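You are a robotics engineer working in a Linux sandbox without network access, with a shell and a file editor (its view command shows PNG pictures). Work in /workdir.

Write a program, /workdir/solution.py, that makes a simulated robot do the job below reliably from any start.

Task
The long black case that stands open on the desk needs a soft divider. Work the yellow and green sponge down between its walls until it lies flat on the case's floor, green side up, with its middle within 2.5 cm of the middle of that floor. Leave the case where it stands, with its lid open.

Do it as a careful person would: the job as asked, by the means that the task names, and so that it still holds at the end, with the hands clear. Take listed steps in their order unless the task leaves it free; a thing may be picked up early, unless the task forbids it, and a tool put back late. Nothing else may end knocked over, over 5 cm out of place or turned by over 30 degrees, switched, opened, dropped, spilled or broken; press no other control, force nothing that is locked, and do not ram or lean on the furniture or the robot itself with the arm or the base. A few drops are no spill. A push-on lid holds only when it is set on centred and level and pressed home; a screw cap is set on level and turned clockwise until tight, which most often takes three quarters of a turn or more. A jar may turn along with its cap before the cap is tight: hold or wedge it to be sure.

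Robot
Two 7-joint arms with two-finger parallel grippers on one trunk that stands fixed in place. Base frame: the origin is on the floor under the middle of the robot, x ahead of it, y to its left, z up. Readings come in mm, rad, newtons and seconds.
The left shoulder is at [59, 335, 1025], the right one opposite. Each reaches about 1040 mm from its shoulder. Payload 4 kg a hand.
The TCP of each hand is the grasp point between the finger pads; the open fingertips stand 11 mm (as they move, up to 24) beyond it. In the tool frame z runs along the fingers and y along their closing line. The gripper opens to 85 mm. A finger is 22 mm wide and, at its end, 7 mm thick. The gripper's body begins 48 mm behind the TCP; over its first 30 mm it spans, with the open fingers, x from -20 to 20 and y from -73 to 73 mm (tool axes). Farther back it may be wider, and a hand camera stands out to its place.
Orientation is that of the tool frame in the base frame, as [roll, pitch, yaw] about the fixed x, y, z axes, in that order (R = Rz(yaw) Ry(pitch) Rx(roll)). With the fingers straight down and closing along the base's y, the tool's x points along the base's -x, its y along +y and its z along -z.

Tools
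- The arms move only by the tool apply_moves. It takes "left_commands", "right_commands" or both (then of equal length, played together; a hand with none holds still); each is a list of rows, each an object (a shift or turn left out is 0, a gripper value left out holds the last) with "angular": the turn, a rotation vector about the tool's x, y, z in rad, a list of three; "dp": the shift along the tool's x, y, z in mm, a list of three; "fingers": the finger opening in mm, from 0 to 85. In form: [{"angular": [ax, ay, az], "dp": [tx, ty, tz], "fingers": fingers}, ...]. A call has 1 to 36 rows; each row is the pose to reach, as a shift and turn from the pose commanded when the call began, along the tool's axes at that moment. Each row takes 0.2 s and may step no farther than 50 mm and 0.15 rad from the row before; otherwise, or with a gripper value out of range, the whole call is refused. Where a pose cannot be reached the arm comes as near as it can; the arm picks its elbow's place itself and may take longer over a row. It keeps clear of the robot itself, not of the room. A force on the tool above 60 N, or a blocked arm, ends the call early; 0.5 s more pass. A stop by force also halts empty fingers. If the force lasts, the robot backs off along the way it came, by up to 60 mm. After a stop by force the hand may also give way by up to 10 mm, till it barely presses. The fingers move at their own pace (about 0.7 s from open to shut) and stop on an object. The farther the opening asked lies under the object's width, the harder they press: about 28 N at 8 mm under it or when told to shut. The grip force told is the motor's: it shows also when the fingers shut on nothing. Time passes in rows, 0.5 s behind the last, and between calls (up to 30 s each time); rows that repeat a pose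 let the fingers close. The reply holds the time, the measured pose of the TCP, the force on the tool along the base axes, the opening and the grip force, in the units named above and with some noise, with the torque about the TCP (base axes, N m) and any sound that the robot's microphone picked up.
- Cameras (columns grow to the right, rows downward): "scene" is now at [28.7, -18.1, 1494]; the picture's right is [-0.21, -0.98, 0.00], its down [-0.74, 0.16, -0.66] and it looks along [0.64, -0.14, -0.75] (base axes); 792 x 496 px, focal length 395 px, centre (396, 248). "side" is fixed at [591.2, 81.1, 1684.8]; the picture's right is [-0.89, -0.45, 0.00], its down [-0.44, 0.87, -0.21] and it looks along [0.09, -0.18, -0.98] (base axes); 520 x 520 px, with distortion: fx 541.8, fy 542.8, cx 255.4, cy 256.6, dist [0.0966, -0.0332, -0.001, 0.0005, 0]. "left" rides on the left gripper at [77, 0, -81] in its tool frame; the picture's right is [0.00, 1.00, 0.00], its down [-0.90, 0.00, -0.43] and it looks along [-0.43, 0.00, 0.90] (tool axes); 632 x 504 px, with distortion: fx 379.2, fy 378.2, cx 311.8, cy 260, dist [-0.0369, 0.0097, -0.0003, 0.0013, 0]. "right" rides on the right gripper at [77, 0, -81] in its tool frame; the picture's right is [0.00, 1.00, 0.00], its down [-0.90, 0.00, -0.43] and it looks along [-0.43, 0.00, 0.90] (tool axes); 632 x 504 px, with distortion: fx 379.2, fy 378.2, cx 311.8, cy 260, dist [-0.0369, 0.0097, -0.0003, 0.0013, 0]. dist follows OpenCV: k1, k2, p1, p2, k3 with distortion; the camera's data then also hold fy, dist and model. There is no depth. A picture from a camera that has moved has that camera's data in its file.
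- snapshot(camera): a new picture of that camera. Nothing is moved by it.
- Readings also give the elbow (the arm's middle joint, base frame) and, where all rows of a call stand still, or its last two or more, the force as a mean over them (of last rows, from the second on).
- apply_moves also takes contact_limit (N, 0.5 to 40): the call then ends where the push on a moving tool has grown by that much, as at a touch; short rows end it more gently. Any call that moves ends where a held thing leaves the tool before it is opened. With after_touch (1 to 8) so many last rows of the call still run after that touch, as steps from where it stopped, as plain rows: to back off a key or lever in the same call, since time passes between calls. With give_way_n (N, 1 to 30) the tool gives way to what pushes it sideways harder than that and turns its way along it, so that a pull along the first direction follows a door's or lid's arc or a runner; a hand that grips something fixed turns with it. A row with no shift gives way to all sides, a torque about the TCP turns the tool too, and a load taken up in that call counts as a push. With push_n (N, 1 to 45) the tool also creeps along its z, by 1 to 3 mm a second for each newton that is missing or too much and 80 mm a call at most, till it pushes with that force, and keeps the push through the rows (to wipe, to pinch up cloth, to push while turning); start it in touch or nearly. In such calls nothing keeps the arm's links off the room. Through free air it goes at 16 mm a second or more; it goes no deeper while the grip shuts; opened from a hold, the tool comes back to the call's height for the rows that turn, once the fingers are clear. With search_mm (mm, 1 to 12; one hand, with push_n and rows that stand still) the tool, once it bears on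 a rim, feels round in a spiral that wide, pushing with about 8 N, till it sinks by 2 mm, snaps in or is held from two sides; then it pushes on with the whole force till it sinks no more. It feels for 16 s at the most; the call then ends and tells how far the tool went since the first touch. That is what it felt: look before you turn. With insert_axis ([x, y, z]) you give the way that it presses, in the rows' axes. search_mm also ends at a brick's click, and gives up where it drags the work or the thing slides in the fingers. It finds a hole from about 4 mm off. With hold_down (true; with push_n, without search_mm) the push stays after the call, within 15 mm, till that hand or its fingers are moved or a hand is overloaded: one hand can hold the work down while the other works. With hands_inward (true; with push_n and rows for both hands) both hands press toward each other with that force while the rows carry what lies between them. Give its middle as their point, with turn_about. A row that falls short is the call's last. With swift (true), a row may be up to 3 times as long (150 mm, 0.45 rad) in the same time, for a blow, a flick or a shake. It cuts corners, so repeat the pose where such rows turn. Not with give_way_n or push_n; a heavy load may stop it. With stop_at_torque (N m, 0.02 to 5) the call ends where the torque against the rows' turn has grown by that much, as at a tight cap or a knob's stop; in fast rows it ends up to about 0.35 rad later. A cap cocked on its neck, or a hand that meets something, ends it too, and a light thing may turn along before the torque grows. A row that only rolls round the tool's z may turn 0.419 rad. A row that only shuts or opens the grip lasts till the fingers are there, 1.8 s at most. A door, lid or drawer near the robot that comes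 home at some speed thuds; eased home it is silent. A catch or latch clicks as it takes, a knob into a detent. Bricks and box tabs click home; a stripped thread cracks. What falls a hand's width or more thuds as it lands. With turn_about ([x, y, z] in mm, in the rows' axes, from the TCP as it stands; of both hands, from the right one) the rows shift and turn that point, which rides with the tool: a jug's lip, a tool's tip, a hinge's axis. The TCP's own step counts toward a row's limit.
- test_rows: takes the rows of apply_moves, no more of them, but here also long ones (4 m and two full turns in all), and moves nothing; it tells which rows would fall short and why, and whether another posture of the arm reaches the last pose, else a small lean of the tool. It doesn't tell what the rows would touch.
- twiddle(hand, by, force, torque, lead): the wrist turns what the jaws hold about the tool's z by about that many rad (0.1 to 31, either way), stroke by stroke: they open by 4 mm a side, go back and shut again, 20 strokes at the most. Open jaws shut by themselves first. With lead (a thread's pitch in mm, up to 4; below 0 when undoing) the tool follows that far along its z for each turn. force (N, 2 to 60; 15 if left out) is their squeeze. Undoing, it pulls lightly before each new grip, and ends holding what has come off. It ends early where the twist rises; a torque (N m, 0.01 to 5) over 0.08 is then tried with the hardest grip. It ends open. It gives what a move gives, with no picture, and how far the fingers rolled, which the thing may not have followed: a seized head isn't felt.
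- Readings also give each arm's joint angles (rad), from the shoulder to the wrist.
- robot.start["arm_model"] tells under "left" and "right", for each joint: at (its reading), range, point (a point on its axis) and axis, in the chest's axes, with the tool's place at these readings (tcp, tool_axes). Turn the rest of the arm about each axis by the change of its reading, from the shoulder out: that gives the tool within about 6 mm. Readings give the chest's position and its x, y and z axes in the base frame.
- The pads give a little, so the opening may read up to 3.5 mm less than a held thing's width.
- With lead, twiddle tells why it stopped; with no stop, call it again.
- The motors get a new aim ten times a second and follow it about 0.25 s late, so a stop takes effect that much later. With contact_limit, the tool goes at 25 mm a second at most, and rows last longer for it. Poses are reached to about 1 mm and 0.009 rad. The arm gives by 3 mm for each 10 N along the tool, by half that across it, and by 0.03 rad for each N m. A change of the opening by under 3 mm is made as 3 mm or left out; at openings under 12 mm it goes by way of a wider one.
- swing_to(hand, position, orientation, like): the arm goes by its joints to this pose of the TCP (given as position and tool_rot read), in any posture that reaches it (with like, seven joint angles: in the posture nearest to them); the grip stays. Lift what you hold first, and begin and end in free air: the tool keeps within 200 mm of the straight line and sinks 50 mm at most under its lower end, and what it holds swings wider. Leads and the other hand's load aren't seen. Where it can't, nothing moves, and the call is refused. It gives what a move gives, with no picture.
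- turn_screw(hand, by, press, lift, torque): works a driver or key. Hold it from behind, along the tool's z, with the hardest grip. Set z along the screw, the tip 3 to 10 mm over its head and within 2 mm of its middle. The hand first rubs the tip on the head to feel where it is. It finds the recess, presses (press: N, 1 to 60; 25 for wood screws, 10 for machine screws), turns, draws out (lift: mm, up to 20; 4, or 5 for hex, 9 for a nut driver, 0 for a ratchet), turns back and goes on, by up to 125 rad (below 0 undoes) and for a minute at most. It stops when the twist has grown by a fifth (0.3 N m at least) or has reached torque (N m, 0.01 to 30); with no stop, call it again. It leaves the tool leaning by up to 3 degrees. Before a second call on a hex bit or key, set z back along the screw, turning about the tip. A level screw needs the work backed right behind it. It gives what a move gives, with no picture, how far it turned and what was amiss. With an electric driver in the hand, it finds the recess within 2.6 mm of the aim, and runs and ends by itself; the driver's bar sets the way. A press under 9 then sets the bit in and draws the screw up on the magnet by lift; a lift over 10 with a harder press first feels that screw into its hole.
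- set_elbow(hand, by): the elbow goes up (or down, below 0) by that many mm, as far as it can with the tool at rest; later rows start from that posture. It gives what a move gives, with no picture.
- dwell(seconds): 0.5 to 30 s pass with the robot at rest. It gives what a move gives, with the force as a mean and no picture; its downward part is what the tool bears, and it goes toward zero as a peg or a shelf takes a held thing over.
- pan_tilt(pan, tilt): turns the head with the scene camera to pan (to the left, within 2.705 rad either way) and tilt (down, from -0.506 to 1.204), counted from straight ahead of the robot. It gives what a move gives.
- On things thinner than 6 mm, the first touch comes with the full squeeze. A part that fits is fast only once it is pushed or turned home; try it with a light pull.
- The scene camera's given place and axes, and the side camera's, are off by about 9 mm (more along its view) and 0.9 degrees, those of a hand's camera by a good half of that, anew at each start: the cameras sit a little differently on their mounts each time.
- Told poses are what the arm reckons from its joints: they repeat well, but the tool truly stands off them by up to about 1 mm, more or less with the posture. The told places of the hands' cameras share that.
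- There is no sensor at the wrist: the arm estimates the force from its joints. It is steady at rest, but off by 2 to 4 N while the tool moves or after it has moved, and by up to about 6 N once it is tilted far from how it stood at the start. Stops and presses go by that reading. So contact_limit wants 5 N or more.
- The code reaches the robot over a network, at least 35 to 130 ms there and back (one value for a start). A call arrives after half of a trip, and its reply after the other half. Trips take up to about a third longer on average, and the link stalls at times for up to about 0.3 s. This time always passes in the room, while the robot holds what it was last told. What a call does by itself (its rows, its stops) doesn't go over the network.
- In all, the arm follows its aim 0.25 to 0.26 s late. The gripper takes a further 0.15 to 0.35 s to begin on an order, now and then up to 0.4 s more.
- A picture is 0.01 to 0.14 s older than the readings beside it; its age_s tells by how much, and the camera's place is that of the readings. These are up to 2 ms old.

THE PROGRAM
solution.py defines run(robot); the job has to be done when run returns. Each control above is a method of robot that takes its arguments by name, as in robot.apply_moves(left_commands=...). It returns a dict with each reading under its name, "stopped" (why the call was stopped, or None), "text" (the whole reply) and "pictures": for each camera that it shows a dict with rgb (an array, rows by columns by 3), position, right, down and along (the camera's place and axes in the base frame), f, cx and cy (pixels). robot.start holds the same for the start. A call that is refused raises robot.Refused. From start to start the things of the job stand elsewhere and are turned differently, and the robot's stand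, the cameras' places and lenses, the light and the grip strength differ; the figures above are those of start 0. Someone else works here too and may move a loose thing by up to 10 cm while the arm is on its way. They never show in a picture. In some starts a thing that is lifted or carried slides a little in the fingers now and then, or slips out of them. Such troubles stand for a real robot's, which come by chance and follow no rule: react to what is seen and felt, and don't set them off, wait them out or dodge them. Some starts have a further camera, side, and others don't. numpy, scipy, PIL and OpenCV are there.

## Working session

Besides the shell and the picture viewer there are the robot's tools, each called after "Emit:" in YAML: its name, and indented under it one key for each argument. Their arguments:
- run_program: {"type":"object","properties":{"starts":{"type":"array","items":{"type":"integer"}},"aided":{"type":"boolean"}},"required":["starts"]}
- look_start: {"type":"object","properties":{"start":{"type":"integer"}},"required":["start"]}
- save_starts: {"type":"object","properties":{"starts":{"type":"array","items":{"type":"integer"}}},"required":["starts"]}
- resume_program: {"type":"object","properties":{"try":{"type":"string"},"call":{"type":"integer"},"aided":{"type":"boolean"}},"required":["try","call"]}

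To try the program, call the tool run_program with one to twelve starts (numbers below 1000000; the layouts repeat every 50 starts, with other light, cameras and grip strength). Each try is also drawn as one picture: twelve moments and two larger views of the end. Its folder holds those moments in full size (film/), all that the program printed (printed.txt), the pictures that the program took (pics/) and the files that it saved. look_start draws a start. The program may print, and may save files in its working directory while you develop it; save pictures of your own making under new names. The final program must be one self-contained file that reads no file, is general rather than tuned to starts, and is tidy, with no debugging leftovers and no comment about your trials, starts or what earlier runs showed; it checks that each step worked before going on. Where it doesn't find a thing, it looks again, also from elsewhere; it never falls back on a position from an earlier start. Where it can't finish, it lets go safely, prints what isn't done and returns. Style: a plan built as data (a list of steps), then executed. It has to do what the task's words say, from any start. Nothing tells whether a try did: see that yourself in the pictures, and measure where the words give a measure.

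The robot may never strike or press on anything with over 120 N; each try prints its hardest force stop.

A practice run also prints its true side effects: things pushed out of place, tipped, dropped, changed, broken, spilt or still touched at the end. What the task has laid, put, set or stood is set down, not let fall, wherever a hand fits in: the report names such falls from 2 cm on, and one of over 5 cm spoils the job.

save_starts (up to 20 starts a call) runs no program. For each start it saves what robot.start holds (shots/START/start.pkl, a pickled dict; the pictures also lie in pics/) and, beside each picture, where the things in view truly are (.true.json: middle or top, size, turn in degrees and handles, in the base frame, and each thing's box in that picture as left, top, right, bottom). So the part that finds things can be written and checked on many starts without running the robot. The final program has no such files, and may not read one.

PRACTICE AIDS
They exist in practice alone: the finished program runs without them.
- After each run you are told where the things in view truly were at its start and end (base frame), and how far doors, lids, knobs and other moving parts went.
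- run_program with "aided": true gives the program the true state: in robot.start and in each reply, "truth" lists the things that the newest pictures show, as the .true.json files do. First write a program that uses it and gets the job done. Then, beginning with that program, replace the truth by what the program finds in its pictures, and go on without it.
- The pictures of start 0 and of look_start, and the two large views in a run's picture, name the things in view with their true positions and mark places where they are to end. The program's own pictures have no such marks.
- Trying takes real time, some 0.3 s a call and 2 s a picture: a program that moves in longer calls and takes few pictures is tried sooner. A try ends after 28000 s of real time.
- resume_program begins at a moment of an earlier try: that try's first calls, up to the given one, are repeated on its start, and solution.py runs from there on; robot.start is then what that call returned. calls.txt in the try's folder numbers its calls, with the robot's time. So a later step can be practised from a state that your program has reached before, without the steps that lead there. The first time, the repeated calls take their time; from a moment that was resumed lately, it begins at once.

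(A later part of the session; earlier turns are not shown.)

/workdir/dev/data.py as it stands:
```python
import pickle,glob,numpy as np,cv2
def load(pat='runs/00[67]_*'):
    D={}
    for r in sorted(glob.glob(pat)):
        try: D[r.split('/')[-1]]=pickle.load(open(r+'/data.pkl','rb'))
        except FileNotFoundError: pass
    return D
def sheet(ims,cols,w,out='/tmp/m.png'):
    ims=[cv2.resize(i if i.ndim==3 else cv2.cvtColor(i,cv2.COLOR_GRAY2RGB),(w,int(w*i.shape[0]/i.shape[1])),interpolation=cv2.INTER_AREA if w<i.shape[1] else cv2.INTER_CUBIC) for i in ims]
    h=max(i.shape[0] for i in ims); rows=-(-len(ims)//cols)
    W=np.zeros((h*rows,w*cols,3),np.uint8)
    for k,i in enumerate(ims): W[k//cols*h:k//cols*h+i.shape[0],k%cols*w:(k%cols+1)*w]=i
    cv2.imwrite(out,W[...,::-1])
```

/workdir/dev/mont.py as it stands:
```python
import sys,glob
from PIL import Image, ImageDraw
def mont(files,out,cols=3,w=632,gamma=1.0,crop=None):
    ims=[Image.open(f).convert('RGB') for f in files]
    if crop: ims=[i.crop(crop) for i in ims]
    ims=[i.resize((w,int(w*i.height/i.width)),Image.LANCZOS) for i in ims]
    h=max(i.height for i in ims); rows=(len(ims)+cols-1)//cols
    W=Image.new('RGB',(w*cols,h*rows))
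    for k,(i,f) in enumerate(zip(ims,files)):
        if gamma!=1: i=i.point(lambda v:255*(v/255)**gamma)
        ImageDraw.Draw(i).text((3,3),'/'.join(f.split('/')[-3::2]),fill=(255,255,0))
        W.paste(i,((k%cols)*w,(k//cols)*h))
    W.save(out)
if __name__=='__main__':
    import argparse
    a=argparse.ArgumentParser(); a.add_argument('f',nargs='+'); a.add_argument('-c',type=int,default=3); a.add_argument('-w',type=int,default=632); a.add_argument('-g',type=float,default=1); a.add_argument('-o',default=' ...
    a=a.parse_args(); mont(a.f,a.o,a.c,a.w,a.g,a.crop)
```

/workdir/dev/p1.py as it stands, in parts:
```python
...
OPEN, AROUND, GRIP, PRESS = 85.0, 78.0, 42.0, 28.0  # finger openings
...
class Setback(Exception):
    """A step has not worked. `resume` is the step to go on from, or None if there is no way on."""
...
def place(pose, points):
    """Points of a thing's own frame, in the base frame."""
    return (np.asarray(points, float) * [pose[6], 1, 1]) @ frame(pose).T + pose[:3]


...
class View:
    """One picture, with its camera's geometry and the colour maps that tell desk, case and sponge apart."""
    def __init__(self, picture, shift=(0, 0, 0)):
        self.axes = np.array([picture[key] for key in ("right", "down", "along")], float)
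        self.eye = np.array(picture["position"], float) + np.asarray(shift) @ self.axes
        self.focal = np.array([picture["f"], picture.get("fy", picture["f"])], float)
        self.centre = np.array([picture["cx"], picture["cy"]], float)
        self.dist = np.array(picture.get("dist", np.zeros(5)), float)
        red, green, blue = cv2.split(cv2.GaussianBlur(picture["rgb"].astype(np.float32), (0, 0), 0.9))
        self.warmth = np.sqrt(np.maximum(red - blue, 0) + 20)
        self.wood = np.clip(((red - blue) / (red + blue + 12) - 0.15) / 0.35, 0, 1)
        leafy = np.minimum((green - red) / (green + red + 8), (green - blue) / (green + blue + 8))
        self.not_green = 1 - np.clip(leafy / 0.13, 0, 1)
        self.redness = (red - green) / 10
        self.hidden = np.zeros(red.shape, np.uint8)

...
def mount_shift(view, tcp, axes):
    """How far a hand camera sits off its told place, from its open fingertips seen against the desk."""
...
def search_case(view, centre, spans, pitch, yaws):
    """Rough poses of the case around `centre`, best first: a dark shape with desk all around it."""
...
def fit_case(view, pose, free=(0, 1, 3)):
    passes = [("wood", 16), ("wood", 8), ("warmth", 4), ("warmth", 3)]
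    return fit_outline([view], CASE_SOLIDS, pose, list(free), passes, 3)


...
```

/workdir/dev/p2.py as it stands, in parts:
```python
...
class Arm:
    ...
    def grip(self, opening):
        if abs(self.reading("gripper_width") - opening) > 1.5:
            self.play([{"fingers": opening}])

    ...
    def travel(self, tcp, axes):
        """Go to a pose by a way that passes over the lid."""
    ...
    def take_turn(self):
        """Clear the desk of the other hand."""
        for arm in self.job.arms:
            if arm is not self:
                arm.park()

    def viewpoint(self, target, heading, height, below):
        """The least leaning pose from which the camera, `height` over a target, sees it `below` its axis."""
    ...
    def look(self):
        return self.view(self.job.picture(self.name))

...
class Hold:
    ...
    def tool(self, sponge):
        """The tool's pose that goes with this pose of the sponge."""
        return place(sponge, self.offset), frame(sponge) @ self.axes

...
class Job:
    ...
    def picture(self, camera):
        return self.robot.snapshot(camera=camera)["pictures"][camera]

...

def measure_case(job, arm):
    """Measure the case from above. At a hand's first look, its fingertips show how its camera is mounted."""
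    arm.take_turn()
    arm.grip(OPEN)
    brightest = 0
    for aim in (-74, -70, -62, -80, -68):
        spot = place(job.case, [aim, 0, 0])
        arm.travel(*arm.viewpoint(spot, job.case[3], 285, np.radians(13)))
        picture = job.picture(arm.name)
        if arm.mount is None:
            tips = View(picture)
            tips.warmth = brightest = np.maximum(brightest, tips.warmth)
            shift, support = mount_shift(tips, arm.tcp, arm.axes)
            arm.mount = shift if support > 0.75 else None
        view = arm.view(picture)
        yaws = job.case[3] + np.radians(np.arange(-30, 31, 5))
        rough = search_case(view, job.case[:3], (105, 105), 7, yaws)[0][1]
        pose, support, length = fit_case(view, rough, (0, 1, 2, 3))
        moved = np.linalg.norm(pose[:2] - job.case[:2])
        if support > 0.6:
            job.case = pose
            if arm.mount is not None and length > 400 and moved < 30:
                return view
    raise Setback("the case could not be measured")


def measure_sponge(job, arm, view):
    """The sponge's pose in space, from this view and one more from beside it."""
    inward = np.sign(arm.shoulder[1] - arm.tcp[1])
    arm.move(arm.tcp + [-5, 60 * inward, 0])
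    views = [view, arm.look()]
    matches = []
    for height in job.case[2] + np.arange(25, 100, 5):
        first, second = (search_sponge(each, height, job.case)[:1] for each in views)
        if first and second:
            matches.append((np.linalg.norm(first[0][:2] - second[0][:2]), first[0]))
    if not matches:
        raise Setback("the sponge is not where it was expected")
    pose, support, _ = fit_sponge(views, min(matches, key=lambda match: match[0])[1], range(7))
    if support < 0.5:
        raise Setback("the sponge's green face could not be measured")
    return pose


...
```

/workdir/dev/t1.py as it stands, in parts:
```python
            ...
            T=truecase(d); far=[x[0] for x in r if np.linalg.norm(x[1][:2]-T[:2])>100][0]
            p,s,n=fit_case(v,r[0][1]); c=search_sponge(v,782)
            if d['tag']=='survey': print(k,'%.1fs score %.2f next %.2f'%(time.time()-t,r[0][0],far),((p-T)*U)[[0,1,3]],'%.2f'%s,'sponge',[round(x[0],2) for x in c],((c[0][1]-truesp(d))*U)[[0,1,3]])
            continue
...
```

```bash
cd /workdir; head -50 runs/009_start5/log.txt; echo -----; head -30 runs/009_start10/log.txt; echo ----; cat runs/009_start8/log.txt; echo; cat runs/009_start4/log.txt
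```

```text
ready t=0
survey t=15
    fit_case [777.2 -98.1 750.   -0.    0.    0.   96. ] 0.97 948
measure t=16
    mount_shift [-3.9 -4.1  5.6] 0.27
    fit_case [ 745.7 -106.5  753.6    0.3    0.     0.    96. ] 0.99 726
    mount_shift [-5.1 -4.8  3.5] 0.99
    fit_case [ 750.2 -101.5  750.1    0.2    0.     0.    96. ] 0.98 621
    fit_sponge [779.1  95.1 782.1   0.1   0.    0.   96. ] 1.00 308
take t=33
    fit_sponge [779.1  95.9 782.1   0.    0.    0.   96. ] 0.95 308
    fit_sponge [779.   96.2 782.1   0.    0.    0.   96. ] 0.86 220
    fit_sponge [781.7  96.9 797.9  -0.6   0.   -0.3  96. ] 0.85 104
    check_hold [ 2.2  0.1 -4.2 -0.2  0.   0.   0. ]
    hold left 25 [-5.1  0.   0. ] 4.8
bring t=45
    fit_sponge [749.3  96.6 849.7   0.    0.    0.2  96. ] 0.92 102
    check_hold [ 1.9  0.3 -4.4 -0.1  0.   0.   0. ]
    case_has_left False
    case_has_left False
    hold left 25 [-5.1  0.   0. ] 5.2
wedge t=51
    fit_sponge [ 749.9 -101.1  849.7    0.1    0.1   -0.3   96. ] 0.91 106
    check_hold [ 2.3 -0.1 -5.4 -0.   0.   0.   0. ]
    fit_case [ 750.  -101.   750.1    0.1    0.     0.    96. ] 0.98 249
    case_has_left False
press t=61
    mount_shift [ 4.1  6.2 -1. ] 0.30
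    fit_case [752.5 -94.8 748.3   0.3   0.    0.   96. ] 0.95 585
    mount_shift [ 4.2  5.8 -1.2] 0.40
    fit_case [752.6 -94.8 748.4   0.3   0.    0.   96. ] 0.93 573
    mount_shift [ 4.2  5.5 -1.2] 0.40
    fit_case [752.7 -94.8 748.4   0.2   0.    0.   96. ] 0.94 777
    mount_shift [ 4.5  5.4 -1.3] 0.56
    fit_case [752.4 -94.6 748.1   0.3   0.    0.   96. ] 0.93 603
    mount_shift [ 4.1  5.9 -1.4] 0.56
    fit_case [752.7 -94.9 748.3   0.3   0.    0.   96. ] 0.93 570
!! Setback('the case could not be measured')
survey t=88
    fit_case [777.2 -98.2 748.3   0.    0.    0.   96. ] 0.97 948
measure t=95
    mount_shift [2.8 5.6 2.9] 0.32
    fit_case [752.6 -94.7 748.6   0.2   0.    0.   96. ] 0.96 747
    mount_shift [2.8 6.  2. ] 0.36
    fit_case [752.6 -94.9 748.    0.3   0.    0.   96. ] 0.95 567
    mount_shift [ 4.1  5.7 -1.3] 0.30
    fit_case [752.6 -94.9 748.3   0.2   0.    0.   96. ] 0.94 780
    mount_shift [ 4.4  5.5 -1.5] 0.51
    fit_case [752.4 -94.7 748.    0.3   0.    0.   96. ] 0.93 603
    mount_shift [ 4.3  5.4 -1.3] 0.56
-----
ready t=0
survey t=15
    fit_case [ 852.9 -139.9  750.    -1.5    0.     0.    96. ] 0.76 948
measure t=16
    mount_shift [-3.2 -2.3  5.2] 0.65
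    fit_case [ 846.9 -155.1  754.1   -0.5    0.     0.    96. ] 0.98 570
    mount_shift [-3.2 -2.5  5.2] 0.66
    fit_case [ 847.1 -155.3  753.9   -0.5    0.     0.    96. ] 0.97 567
    mount_shift [-3.4 -2.5  4.5] 0.65
    fit_case [ 847.5 -155.3  754.    -0.4    0.     0.    96. ] 0.96 768
    mount_shift [-3.5 -2.9  4.7] 0.65
    fit_case [ 846.8 -155.2  753.8   -0.5    0.     0.    96. ] 1.00 585
    mount_shift [-3.4 -2.5  4.7] 0.64
    fit_case [ 847.2 -155.1  754.    -0.5    0.     0.    96. ] 0.98 564
!! Setback('the case could not be measured')
survey t=42
    fit_case [ 848.8 -140.3  754.    -0.4    0.     0.    96. ] 0.72 948
measure t=49
    mount_shift [-3.3 -2.3  4.6] 0.65
    fit_case [ 847.2 -155.2  754.2   -0.5    0.     0.    96. ] 0.99 576
    mount_shift [-3.5 -2.5  4.5] 0.65
    fit_case [ 847.2 -155.2  753.9   -0.5    0.     0.    96. ] 0.98 567
    mount_shift [-3.3 -2.4  5.4] 0.66
    fit_case [ 847.3 -155.2  754.    -0.4    0.     0.    96. ] 0.96 771
    mount_shift [-3.8 -2.2  4.6] 0.65
    fit_case [ 847.2 -155.3  753.7   -0.5    0.     0.    96. ] 0.99 603
    mount_shift [-3.3 -2.2  4.6] 0.65
    fit_case [ 847.5 -155.   753.9   -0.5    0.     0.    96. ] 0.98 570
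!! Setback('the case could not be measured')
survey t=75
----
ready t=0
survey t=15
    fit_case [763.7 -55.4 750.   -0.2   0.    0.   96. ] 0.95 948
measure t=16
    mount_shift [ 1.7  0.3 -5.8] 0.20
    fit_case [747.3 -47.3 742.8   0.    0.    0.   96. ] 0.96 774
    mount_shift [ 1.5 -2.1 -6.4] 0.70
    fit_case [747.1 -47.5 743.1   0.1   0.    0.   96. ] 0.99 561
    mount_shift [ 1.8 -2.  -6.9] 0.70
    fit_case [747.3 -47.4 742.7   0.    0.    0.   96. ] 0.95 774
    mount_shift [ 1.5 -1.8 -7. ] 0.97
    fit_case [749.2 -49.  749.6   0.1   0.    0.   96. ] 0.99 591
    fit_sponge [714.  183.  781.6   0.2   0.    0.   96. ] 1.00 308
take t=42
    fit_sponge [714.4 182.6 781.6   0.2   0.    0.   96. ] 0.97 308
    fit_sponge [714.6 182.2 781.6   0.1   0.    0.   96. ] 0.86 236
    fit_sponge [716.3 182.2 797.3   0.4  -0.2  -0.   96. ] 0.92 102
    check_hold [ 2.  -0.  -4.6  0.3  0.   0.   0. ]
    hold left 25 [-5.1  0.   0. ] 4.4
bring t=54
    fit_sponge [748.5 181.9 848.6   0.3   0.3   0.1  96. ] 0.92 102
    check_hold [ 1.8 -0.  -5.1  0.1  0.   0.   0. ]
    case_has_left False
    case_has_left False
    hold left 25 [-5.1  0.   0. ] 4.7
wedge t=61
    fit_sponge [748.7 -48.8 846.5   0.    0.    0.1  96. ] 0.92 106
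    check_hold [ 2.2  0.2 -6.1 -0.1  0.   0.   0. ]
    fit_case [749.8 -49.1 749.6   0.1   0.    0.   96. ] 0.98 264
    case_has_left False
press t=71
    mount_shift [-3.   2.  -0.9] 0.62
    fit_case [749.5 -53.9 749.5  -0.2   0.    0.   96. ] 0.98 567
    mount_shift [-2.8  2.2 -0.8] 0.65
    fit_case [749.7 -53.8 749.5  -0.2   0.    0.   96. ] 0.99 567
    mount_shift [-3.   2.2 -0.8] 0.65
    fit_case [749.8 -53.7 749.6  -0.2   0.    0.   96. ] 0.96 774
    mount_shift [-2.7  2.  -0.9] 0.97
    fit_case [747.7 -50.7 750.4  -0.2   0.    0.   96. ] 1.00 561
    fit_sponge [749.3 -50.3 795.8  -0.1  12.1  -0.6  90.5] 0.92 632
    fit_case [747.8 -51.2 750.4  -0.2   0.    0.   96. ] 0.99 420
    fit_case [748.5 -50.6 750.4  -0.2   0.    0.   96. ] 0.69 450
    fit_case [747.8 -51.1 750.4  -0.1   0.    0.   96. ] 0.99 423
    fit_case [748.3 -50.9 750.4  -0.2   0.    0.   96. ] 0.99 450
    fit_case [747.4 -50.7 750.4  -0.2   0.    0.   96. ] 1.00 555
    fit_sponge [745.1 -50.3 787.7  -0.1  -0.4  -0.9  94.6] 0.92 624
withdraw t=140

ready t=0
survey t=15
    fit_case [ 733.7 -109.8  750.     0.4    0.     0.    96. ] 0.78 948
measure t=16
    mount_shift [-8.9 -2.8  6.7] 0.90
    fit_case [ 749.3 -100.3  749.2   -0.1    0.     0.    96. ] 1.00 582
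    fit_sponge [749.2 110.7 781.2  -0.1   0.    0.   96. ] 1.00 308
take t=30
    fit_sponge [749.3 110.8 781.2  -0.1   0.    0.   96. ] 1.00 308
    fit_sponge [749.4 110.8 781.2  -0.1   0.    0.   96. ] 0.89 222
    fit_sponge [752.1 110.7 797.1  -0.4  -0.1  -0.   96. ] 0.90 102
    check_hold [ 1.8  0.1 -4.5  0.   0.   0.   0. ]
    hold left 25 [-5.1  0.   0. ] 5.5
bring t=41
    fit_sponge [749.3 110.7 848.3  -0.1  -0.1  -0.   96. ] 0.90 104
    check_hold [ 2.6  0.2 -4.7 -0.2  0.   0.   0. ]
    case_has_left False
    case_has_left False
    hold left 25 [-5.1  0.   0. ] 5.4
wedge t=48
    fit_sponge [ 749.7 -100.1  846.4   -0.2    0.1    0.4   96. ] 0.91 106
    check_hold [ 2.5  0.2 -5.4 -0.4  0.   0.   0. ]
    fit_case [ 749.6 -100.4  749.2   -0.1    0.     0.    96. ] 0.95 237
    case_has_left False
press t=57
    mount_shift [1.3 2.7 7.9] 0.66
    fit_case [749.3 -98.3 758.4  -0.2   0.    0.   96. ] 0.99 549
    mount_shift [1.4 2.9 8.2] 0.70
    fit_case [749.4 -98.3 758.2  -0.2   0.    0.   96. ] 0.99 573
    mount_shift [1.5 2.8 7.9] 0.74
    fit_case [749.3 -98.2 758.1  -0.2   0.    0.   96. ] 0.97 771
    mount_shift [1.3 2.9 8. ] 0.96
    fit_case [746.2 -99.4 750.2  -0.2   0.    0.   96. ] 1.00 576
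    fit_sponge [ 747.8 -100.2  795.6    0.    11.5   -0.6   90.4] 0.98 632
    fit_case [746.4 -99.5 750.2  -0.2   0.    0.   96. ] 0.99 420
    fit_case [746.6 -99.2 750.2  -0.2   0.    0.   96. ] 0.98 405
    fit_case [746.3 -99.7 750.2  -0.2   0.    0.   96. ] 0.99 411
    fit_case [746.7 -99.2 750.2  -0.2   0.    0.   96. ] 0.99 402
    fit_case [746.3 -99.4 750.5  -0.2   0.    0.   96. ] 0.99 555
    fit_sponge [743.9 -99.7 787.5  -0.3   0.4  -0.7  95.1] 0.92 624
withdraw t=124
```

```bash
cd /workdir; grep -h mount_shift runs/009_*/log.txt | awk '{print $NF}' | tr '\n' ' '; echo; ls runs/009_start5/pics/*.png | sed -n 5,25p;  ls runs/009_start10/pics/*.png | sed -n 1,15p
```

```text
0.55 0.99 0.96 0.65 0.66 0.65 0.65 0.64 0.65 0.65 0.66 0.65 0.65 0.65 0.66 0.65 0.66 0.65 0.65 0.65 0.65 0.65 0.65 0.64 0.66 0.66 0.62 0.65 0.65 0.65 0.63 0.65 0.65 0.65 0.65 0.65 0.65 0.62 0.62 0.64 0.65 0.65 0.65 0.65 0.64 0.62 0.66 0.65 0.99 0.86 0.99 0.97 0.63 1.00 0.27 0.97 1.00 0.90 0.66 0.70 0.74 0.96 0.27 0.99 0.30 0.40 0.40 0.56 0.56 0.32 0.36 0.30 0.51 0.56 0.27 0.35 0.38 0.57 0.54 0.31 0.34 0.36 0.51 0.53 0.30 0.36 0.28 0.51 0.51 0.30 0.34 0.35 0.60 0.55 0.27 0.37 0.30 0.58 0.57 0.29 0.34 0.35 0.58 0.57 0.27 0.35 0.36 0.56 0.57 0.97 0.76 0.69 0.99 0.78 0.20 0.70 0.70 0.97 0.62 0.65 0.65 0.97 0.24 0.99 1.00 
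runs/009_start5/pics/006_scene.png
runs/009_start5/pics/010_left.png
runs/009_start5/pics/015_left.png
runs/009_start5/pics/017_left.png
runs/009_start5/pics/022_left.png
runs/009_start5/pics/024_left.png
runs/009_start5/pics/029_left.png
runs/009_start5/pics/033_left.png
runs/009_start5/pics/034_scene.png
runs/009_start5/pics/036_left.png
runs/009_start5/pics/046_right.png
runs/009_start5/pics/051_right.png
runs/009_start5/pics/056_right.png
runs/009_start5/pics/061_right.png
runs/009_start5/pics/065_right.png
runs/009_start5/pics/070_scene.png
runs/009_start5/pics/074_right.png
runs/009_start5/pics/079_right.png
runs/009_start5/pics/083_right.png
runs/009_start5/pics/088_right.png
runs/009_start5/pics/093_right.png
runs/009_start10/pics/000_left.png
runs/009_start10/pics/000_right.png
runs/009_start10/pics/000_scene.png
runs/009_start10/pics/000_side.png
runs/009_start10/pics/006_scene.png
runs/009_start10/pics/010_right.png
runs/009_start10/pics/015_right.png
runs/009_start10/pics/019_right.png
runs/009_start10/pics/024_right.png
runs/009_start10/pics/029_right.png
runs/009_start10/pics/034_scene.png
runs/009_start10/pics/038_right.png
runs/009_start10/pics/043_right.png
runs/009_start10/pics/047_right.png
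runs/009_start10/pics/052_right.png
```

```bash
cd /workdir; python dev/mont.py runs/009_start5/pics/{010_left,015_left,046_right,061_right}.png runs/009_start10/pics/{010,024}_right.png runs/009_start8/pics/010_left.png $(ls runs/009_start8/pics/*_right.png | sed -n '2p') $(ls runs/009_start4/pics/*_right.png | sed -n '2p') -c 3 -w 600 -g 0.8
```

```text
(no output)
```

View /tmp/m.png

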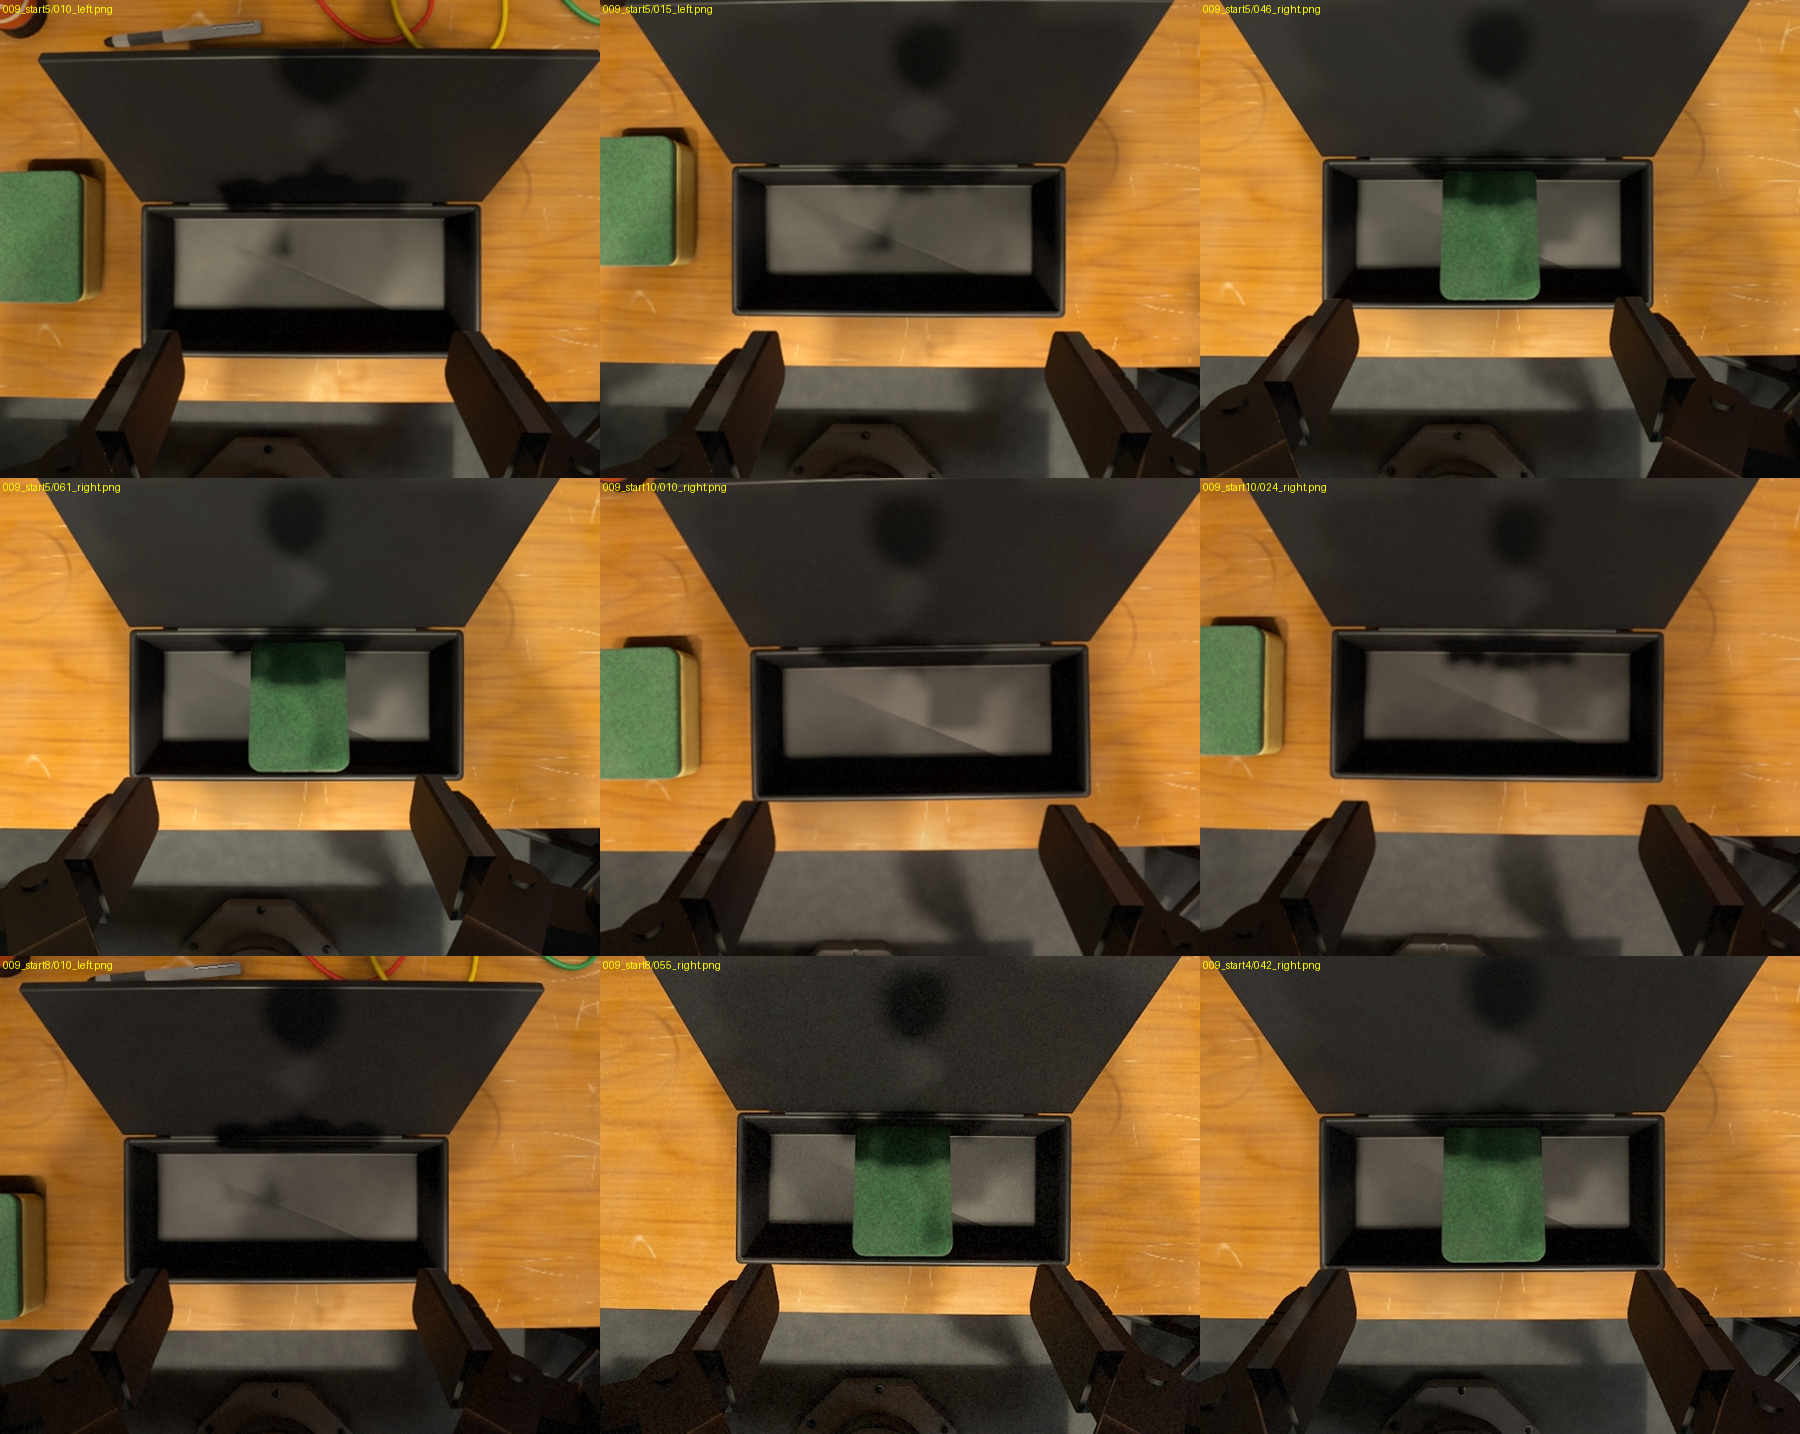

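```bash
cd /workdir; python - <<'EOF'
p1=open('dev/p1.py').read(); p2=open('dev/p2.py').read()
def rep(s,a,b):
    assert s.count(a)==1,(s.count(a),a); return s.replace(a,b)
p1=rep(p1,'np.sqrt(np.maximum(red - blue, 0) + 20)','np.sqrt(np.maximum(np.maximum(red, green) - blue, 0) + 20)')
a=p2.index('def measure_case'); b=p2.index('def measure_sponge')
p2=p2[:a]+'''def calibrate(job, arm):
    """Learn how a hand's camera sits on its mount, once each open fingertip has been seen over bare desk."""
    arm.take_turn()
    arm.grip(OPEN)
    side, brightest = np.sign(arm.shoulder[1]), 0
    for x, y in ((-45, 70), (-45, -70), (-65, -35), (-65, 120), (10, 90), (10, -60)):
        arm.travel(*arm.viewpoint(place(job.case, [x, side * y, 0]), job.case[3], 295, np.radians(13)))
        tips = View(job.picture(arm.name))
        tips.warmth = brightest = np.maximum(brightest, tips.warmth)
        shift, support = mount_shift(tips, arm.tcp, arm.axes)
        if support > 0.85:
            break
    if support < 0.5:
        raise Setback(f"the {arm.name} hand's fingertips could not be made out")
    arm.mount = shift


def measure_case(job, arm):
    """Measure the case from above; gives the view that it was measured in."""
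    if arm.mount is None:
        calibrate(job, arm)
    arm.take_turn()
    arm.grip(OPEN)
    for x in (-80, -74, -90, -60):
        arm.travel(*arm.viewpoint(place(job.case, [x, 0, 0]), job.case[3], 285, np.radians(13)))
        view = arm.look()
        yaws = job.case[3] + np.radians(np.arange(-30, 31, 5))
        rough = search_case(view, job.case[:3], (105, 105), 7, yaws)[0][1]
        pose, support, length = fit_case(view, rough, (0, 1, 2, 3))
        moved = np.linalg.norm(pose[:2] - job.case[:2])
        if support > 0.6:
            job.case = pose
            if length > 400 and moved < 30:
                return view
    raise Setback("the case could not be measured")


'''+p2[b:]
p2=rep(p2,'''    if arm.mount is None:
        measure_case(job, arm)
    arm.take_turn()
    tcp, axes = hold.tool(source)''','''    if arm.mount is None:
        measure_case(job, arm)
    arm.take_turn()
    tcp, axes = hold.tool(source)''')
open('dev/p1.py','w').write(p1); open('dev/p2.py','w').write(p2)
EOF
sed -i 's/c=search_sponge(v,782)/c=search_sponge(v,782,p)/; s/\[round(x\[0\],2) for x in c\],((c\[0\]\[1\]-truesp(d))/len(c),((c[0]-truesp(d))/' dev/t1.py; python dev/t1.py; cat dev/p1.py dev/p2.py dev/dbg.py > solution.py; python -c "import solution"
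```

```text
4.675514459609985 [0.82, 0.83, 1.0, 1.0, 1.0, 0.59, 0.97, 0.65, 1.0, 1.0, 1.0, 0.71, 0.99, 0.81, 0.96, 0.97, 0.97]
006_start1 2.0s score 0.75 next 0.34 [11.1 10.5 -1.2] 0.95 sponge 1 [ 5.7 14.7 -0. ]
006_start17 2.1s score 0.73 next 0.45 [-2.  -9.5 -0.5] 0.96 sponge 1 [-5.6 -6.9 -0.1]
006_start2 2.1s score 0.58 next 0.36 [8.8 1.5 0.1] 0.97 sponge 1 [-1.7  0.7  2.2]
007_start0 2.0s score 0.72 next 0.43 [ 9.8  3.5 -0.1] 0.96 sponge 1 [5.1 3.7 2.5]
007_start10 2.0s score 0.52 next 0.36 [ 2.8  9.4 -0.9] 0.77 sponge 1 [-1.1  6.9 -0.1]
007_start3 2.0s score 0.71 next 0.52 [17.   1.4 -0.6] 0.95 sponge 2 [14.4  5.7  0.1]
007_start5 2.0s score 0.71 next 0.45 [27.8  1.8  0.1] 0.97 sponge 1 [22.7  3.6  0.2]
007_start6 2.0s score 0.59 next 0.42 [-12.5  -8.8  -0.5] 0.52 sponge 1 [-19.8 -14.9  -0.8]
007_start7 2.0s score 0.64 next 0.48 [ 7.2 17.4  0.8] 0.95 sponge 1 [-4.  15.6  0.2]
007_start8 1.9s score 0.70 next 0.47 [13.2 -5.3 -0.2] 0.96 sponge 1 [ 8.1 -4.5  0.1]
007_start9 1.9s score 0.73 next 0.48 [27.6  8.6 -0.6] 0.95 sponge 1 [22.5  7.7 -0.1]
case case      [ -0.1   0.1  -0.   -0.1   0.    0.    0.   98.3 642.3] [ 0.6  0.8  0.6  0.3  0.   0.   0.   2.8 66.6] [ 89.6 582. ]
sponge sponge  [ -0.1  -0.   -0.3  -0.    0.    0.    0.   99.8 301.5] [ 0.6  0.5  0.5  0.3  0.   0.   0.   0.5 20.7] [ 98.3 236. ]
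sponge hover   [ -0.   -0.    0.   -0.1   0.    0.    0.   97.9 296.7] [ 0.4  0.4  0.   0.3  0.   0.   0.   3.5 24.2] [ 87.4 238. ]
sponge down    [ -0.1  -0.2   0.   -0.1   0.    0.    0.   90.2 222.9] [0.4 0.5 0.  0.3 0.  0.  0.  5.5 9.3] [ 81.3 206. ]
case lifted    [  0.9  -1.5   0.    0.8   0.    0.    0.   26.6 182.2] [ 6.3  4.1  0.   3.   0.   0.   0.  31.5 59.4] [  0. 105.]
sponge lifted  [  2.1  -0.1  -6.5  -0.3   0.    0.    0.   94.5 100. ] [0.9 0.6 1.8 0.4 0.  0.  0.  7.3 1.9] [78.8 96. ]
case over      [  0.1  -0.2   0.   -0.1   0.    0.    0.   74.2 306.3] [ 0.4  0.5  0.   0.3  0.   0.   0.  12.8 43. ] [ 50. 198.]
sponge over    [  2.1   0.   -7.   -0.3   0.    0.    0.   96.2 101.8] [1.  0.7 2.2 0.4 0.  0.  0.  6.5 2.3] [81.1 98. ]
case wedged    [ -0.    0.3   0.   -0.    0.    0.    0.   97.9 559.4] [ 0.8  0.7  0.5  0.4  0.   0.   0.   1.9 18.8] [ 92.6 516. ]
sponge wedged  [ -1.6   0.4   0.5  -0.   -6.4  -0.8  -6.5  96.1 315.3] [ 3.4  0.7  1.1  0.5 17.6  1.9  4.2  3.1  2.3] [ 91.8 308. ]
sponge done    [  0.5   0.3   1.1  -0.1   0.4  -0.1  -6.5  88.8 308.7] [2.3 0.6 1.  0.5 1.6 1.2 4.  5.6 2.3] [ 78.6 308. ]
```

Emit:
run_program:
  starts: [5,10,12,13,14,15,16,18,19,51,52,53]

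```text
start 5: the program ran to its end; ended at 124 s after 78 calls; force stops 0; side effects: none; picture: runs/010_start5/film.png
truly, at the start (base frame, mm): sponge middle [779.0, 96.0, 766.0]; microphone case inside top [750.0, -100.0, 755.0], turned -90.0 degrees; microphone case middle [750.0, -100.0, 776.0], turned -90.0 degrees; microphone case lid middle [825.0, -100.0, 848.0], turned to 115.0 degrees (shut 0.0, open 115.0)
truly, at the end (base frame, mm): sponge middle [748.0, -101.0, 771.0]; microphone case inside top [748.0, -100.0, 755.0], turned -90.0 degrees; microphone case middle [748.0, -100.0, 776.0], turned -90.0 degrees; microphone case lid middle [823.0, -100.0, 848.0], turned to 115.0 degrees (shut 0.0, open 115.0)
truly, parts that move: microphone case lid turns from 0 (shut) to 115 (open) degrees: 115 at the start, 115 to 115 on the way, 115 at the end; tape stop key slides from 0 (shut) to 4 (open) mm: -0 at the start, -0 to -0 on the way, -0 at the end
The sponge lies flat across the case, 3 mm from the middle of its floor.

start 10: the program ran to its end; ended at 120 s after 78 calls; force stops 0; side effects: none; picture: runs/010_start10/film.png
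truly, at the start (base frame, mm): sponge middle [860.0, 54.0, 766.0]; microphone case inside top [850.0, -150.0, 755.0], turned -90.0 degrees
truly, at the end (base frame, mm): sponge middle [849.0, -151.0, 772.0]; microphone case inside top [849.0, -150.0, 755.0], turned -90.0 degrees
truly, parts that move: microphone case lid turns from 0 (shut) to 115 (open) degrees: 115 at the start, 115 to 115 on the way, 115 at the end; headphone level knob turns from 0 (shut) to 270 (open) degrees: 0 at the start, 0 to 0 on the way, 0 at the end; tape stop key slides from 0 (shut) to 4 (open) mm: -0 at the start, -0 to -0 on the way, -0 at the end
The sponge lies flat across the case, 2 mm from the middle of its floor.

start 12: the program ran to its end; ended at 124 s after 78 calls; force stops 0; side effects: none; picture: runs/010_start12/film.png
truly, at the start (base frame, mm): sponge middle [863.0, 51.0, 766.0]; microphone case inside top [850.0, -150.0, 755.0], turned -90.0 degrees
truly, at the end (base frame, mm): sponge middle [849.0, -151.0, 772.0]; microphone case inside top [849.0, -150.0, 755.0], turned -90.0 degrees
truly, parts that move: microphone case lid turns from 0 (shut) to 115 (open) degrees: 115 at the start, 115 to 115 on the way, 115 at the end; headphone level knob turns from 0 (shut) to 270 (open) degrees: 0 at the start, 0 to 0 on the way, 0 at the end; tape stop key slides from 0 (shut) to 4 (open) mm: -0 at the start, -0 to -0 on the way, -0 at the end; tape play key slides from 0 (shut) to 4 (open) mm: -0 at the start, -0 to -0 on the way, -0 at the end
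The sponge lies flat across the case, 3 mm from the middle of its floor.

start 13: the program ran to its end; ended at 130 s after 79 calls; force stops 0; side effects: none; picture: runs/010_start13/film.png
truly, at the start (base frame, mm): sponge middle [758.0, 142.0, 766.0]; microphone case inside top [800.0, -50.0, 755.0], turned -90.0 degrees
truly, at the end (base frame, mm): sponge middle [798.0, -50.0, 771.0]; microphone case inside top [798.0, -50.0, 755.0], turned -90.0 degrees
truly, parts that move: microphone case lid turns from 0 (shut) to 115 (open) degrees: 115 at the start, 115 to 115 on the way, 115 at the end; tape stop key slides from 0 (shut) to 4 (open) mm: -0 at the start, -0 to -0 on the way, -0 at the end
The sponge lies flat across the case, 2 mm from the middle of its floor.

start 14: the program ran to its end; ended at 126 s after 81 calls; force stops 0; side effects: none; picture: runs/010_start14/film.png
truly, at the start (base frame, mm): sponge middle [770.0, 91.0, 766.0]; microphone case inside top [750.0, -100.0, 755.0], turned -90.0 degrees; microphone case middle [750.0, -100.0, 776.0], turned -90.0 degrees; microphone case lid middle [825.0, -100.0, 848.0], turned to 115.0 degrees (shut 0.0, open 115.0)
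truly, at the end (base frame, mm): sponge middle [749.0, -101.0, 771.0]; microphone case inside top [749.0, -100.0, 755.0], turned -90.0 degrees; microphone case middle [749.0, -100.0, 776.0], turned -90.0 degrees; microphone case lid middle [824.0, -100.0, 848.0], turned to 115.0 degrees (shut 0.0, open 115.0)
truly, parts that move: microphone case lid turns from 0 (shut) to 115 (open) degrees: 115 at the start, 115 to 115 on the way, 115 at the end; lead test button slides from 0 (shut) to 2 (open) mm: -0 at the start, -0 to -0 on the way, -0 at the end; tape stop key slides from 0 (shut) to 4 (open) mm: -0 at the start, -0 to -0 on the way, -0 at the end
The sponge lies flat across the case, 3 mm from the middle of its floor.

start 15: the program ran to its end; ended at 129 s after 79 calls; force stops 0; side effects: none; picture: runs/010_start15/film.png
truly, at the start (base frame, mm): sponge middle [722.0, 99.0, 766.0]; microphone case inside top [750.0, -100.0, 755.0], turned -90.0 degrees; microphone case middle [750.0, -100.0, 776.0], turned -90.0 degrees; microphone case lid middle [825.0, -100.0, 848.0], turned to 115.0 degrees (shut 0.0, open 115.0)
truly, at the end (base frame, mm): sponge middle [748.0, -100.0, 771.0]; microphone case inside top [748.0, -100.0, 755.0], turned -90.0 degrees; microphone case middle [748.0, -100.0, 776.0], turned -90.0 degrees; microphone case lid middle [823.0, -100.0, 848.0], turned to 115.0 degrees (shut 0.0, open 115.0)
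truly, parts that move: microphone case lid turns from 0 (shut) to 115 (open) degrees: 115 at the start, 115 to 115 on the way, 115 at the end; tape stop key slides from 0 (shut) to 4 (open) mm: -0 at the start, -0 to -0 on the way, -0 at the end
The sponge lies flat across the case, 2 mm from the middle of its floor.

start 16: the program ran to its end; ended at 138 s after 85 calls; force stops 0; side effects: none; picture: runs/010_start16/film.png
truly, at the start (base frame, mm): sponge middle [739.0, 118.0, 766.0]; microphone case inside top [750.0, -100.0, 755.0], turned -90.0 degrees; microphone case middle [750.0, -100.0, 776.0], turned -90.0 degrees; microphone case lid middle [825.0, -100.0, 848.0], turned to 115.0 degrees (shut 0.0, open 115.0)
truly, at the end (base frame, mm): sponge middle [750.0, -101.0, 772.0]; microphone case inside top [750.0, -100.0, 755.0], turned -90.0 degrees; microphone case middle [750.0, -100.0, 776.0], turned -90.0 degrees; microphone case lid middle [825.0, -100.0, 848.0], turned to 115.0 degrees (shut 0.0, open 115.0)
truly, parts that move: microphone case lid turns from 0 (shut) to 115 (open) degrees: 115 at the start, 115 to 115 on the way, 115 at the end; tape stop key slides from 0 (shut) to 4 (open) mm: -0 at the start, -0 to -0 on the way, -0 at the end; tape play key slides from 0 (shut) to 4 (open) mm: -0 at the start, -0 to -0 on the way, -0 at the end; headphone level knob turns from 0 (shut) to 270 (open) degrees: 0 at the start, 0 to 0 on the way, 0 at the end; desktop rack power switch turns from -12 (shut) to 12 (open) degrees: 12 at the start, 12 to 12 on the way, 12 at the end
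The sponge lies flat across the case, 3 mm from the middle of its floor.

start 18: the program ran to its end; ended at 219 s after 129 calls; force stops 0; side effects: none; picture: runs/010_start18/film.png
truly, at the start (base frame, mm): sponge middle [864.0, 64.0, 766.0]; microphone case inside top [850.0, -100.0, 755.0], turned -90.0 degrees
truly, at the end (base frame, mm): sponge middle [848.0, -95.0, 771.0]; microphone case inside top [848.0, -95.0, 755.0], turned -91.0 degrees
truly, parts that move: microphone case lid turns from 0 (shut) to 115 (open) degrees: 115 at the start, 115 to 115 on the way, 115 at the end; tape stop key slides from 0 (shut) to 4 (open) mm: -0 at the start, -0 to -0 on the way, -0 at the end; tape play key slides from 0 (shut) to 4 (open) mm: -0 at the start, -0 to -0 on the way, -0 at the end; headphone level knob turns from 0 (shut) to 270 (open) degrees: 0 at the start, 0 to 0 on the way, 0 at the end
take: the sponge sits badly in the hand
The sponge lies flat across the case, 2 mm from the middle of its floor.

start 19: the program ran to its end; ended at 123 s after 79 calls; force stops 0; side effects: none; picture: runs/010_start19/film.png
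truly, at the start (base frame, mm): sponge middle [765.0, 123.0, 766.0]; microphone case inside top [800.0, -100.0, 755.0], turned -90.0 degrees; microphone case middle [800.0, -100.0, 776.0], turned -90.0 degrees; microphone case lid middle [875.0, -100.0, 848.0], turned to 115.0 degrees (shut 0.0, open 115.0)
truly, at the end (base frame, mm): sponge middle [799.0, -102.0, 771.0]; microphone case inside top [799.0, -100.0, 755.0], turned -90.0 degrees
truly, parts that move: microphone case lid turns from 0 (shut) to 115 (open) degrees: 115 at the start, 115 to 115 on the way, 115 at the end; headphone level knob turns from 0 (shut) to 270 (open) degrees: 0 at the start, 0 to 0 on the way, 0 at the end; desktop rack power switch turns from -12 (shut) to 12 (open) degrees: 12 at the start, 12 to 12 on the way, 12 at the end; tape stop key slides from 0 (shut) to 4 (open) mm: -0 at the start, -0 to -0 on the way, -0 at the end
The sponge lies flat across the case, 2 mm from the middle of its floor.

start 51: the program ran to its end; ended at 134 s after 83 calls; force stops 0; side effects: none; picture: runs/010_start51/film.png
truly, at the start (base frame, mm): sponge middle [802.0, 162.0, 766.0]; microphone case inside top [850.0, -100.0, 755.0], turned -90.0 degrees
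truly, at the end (base frame, mm): sponge middle [847.0, -102.0, 772.0]; microphone case inside top [847.0, -100.0, 755.0], turned -90.0 degrees
truly, parts that move: microphone case lid turns from 0 (shut) to 115 (open) degrees: 115 at the start, 115 to 115 on the way, 115 at the end; tape stop key slides from 0 (shut) to 4 (open) mm: -0 at the start, -0 to -0 on the way, -0 at the end; tape play key slides from 0 (shut) to 4 (open) mm: -0 at the start, -0 to -0 on the way, -0 at the end; top grey drawer unit drawer slides from 0 (shut) to 455 (open) mm: 0 at the start, 0 to 0 on the way, 0 at the end; headphone level knob turns from 0 (shut) to 270 (open) degrees: 0 at the start, 0 to 0 on the way, 0 at the end; desktop rack power switch turns from -12 (shut) to 12 (open) degrees: 12 at the start, 12 to 12 on the way, 12 at the end
The sponge lies flat across the case, 2 mm from the middle of its floor.

start 52: the program ran to its end; ended at 116 s after 76 calls; force stops 0; side effects: none; picture: runs/010_start52/film.png
truly, at the start (base frame, mm): sponge middle [768.0, 81.0, 766.0]; microphone case inside top [800.0, -150.0, 755.0], turned -90.0 degrees; microphone case middle [800.0, -150.0, 776.0], turned -90.0 degrees; microphone case lid middle [875.0, -150.0, 848.0], turned to 115.0 degrees (shut 0.0, open 115.0)
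truly, at the end (base frame, mm): sponge middle [798.0, -150.0, 771.0]; microphone case inside top [798.0, -150.0, 755.0], turned -90.0 degrees; microphone case middle [798.0, -150.0, 776.0], turned -90.0 degrees; microphone case lid middle [873.0, -150.0, 848.0], turned to 115.0 degrees (shut 0.0, open 115.0)
truly, parts that move: microphone case lid turns from 0 (shut) to 115 (open) degrees: 115 at the start, 115 to 115 on the way, 115 at the end; tape stop key slides from 0 (shut) to 4 (open) mm: -0 at the start, -0 to -0 on the way, -0 at the end; tape play key slides from 0 (shut) to 4 (open) mm: -0 at the start, -0 to -0 on the way, -0 at the end
The sponge lies flat across the case, 3 mm from the middle of its floor.

start 53: the program ran to its end; ended at 240 s after 179 calls; force stops 0; side effects: none; picture: runs/010_start53/film.png
truly, at the start (base frame, mm): sponge middle [763.0, 197.0, 766.0]; microphone case inside top [800.0, -50.0, 755.0], turned -90.0 degrees
truly, at the end (base frame, mm): sponge middle [763.0, 197.0, 766.0]; microphone case inside top [800.0, -50.0, 755.0], turned -90.0 degrees
truly, parts that move: left control key slides from 0 (shut) to 2 (open) mm: -0 at the start, -0 to -0 on the way, -0 at the end; caps lock key slides from 0 (shut) to 2 (open) mm: -0 at the start, -0 to -0 on the way, -0 at the end; left shift key slides from 0 (shut) to 2 (open) mm: -0 at the start, -0 to -0 on the way, -0 at the end; tab key slides from 0 (shut) to 2 (open) mm: -0 at the start, -0 to -0 on the way, -0 at the end; microphone case lid turns from 0 (shut) to 115 (open) degrees: 115 at the start, 115 to 115 on the way, 115 at the end
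measure: the case could not be measured
measure: the case could not be measured
measure: the case could not be measured
measure: the case could not be measured
measure: the case could not be measured
measure: the case could not be measured
measure: the case could not be measured
measure: the case could not be measured
measure: the case could not be measured
Not done: the sponge is not known to lie flat in the middle of the case, with the hands clear.
```

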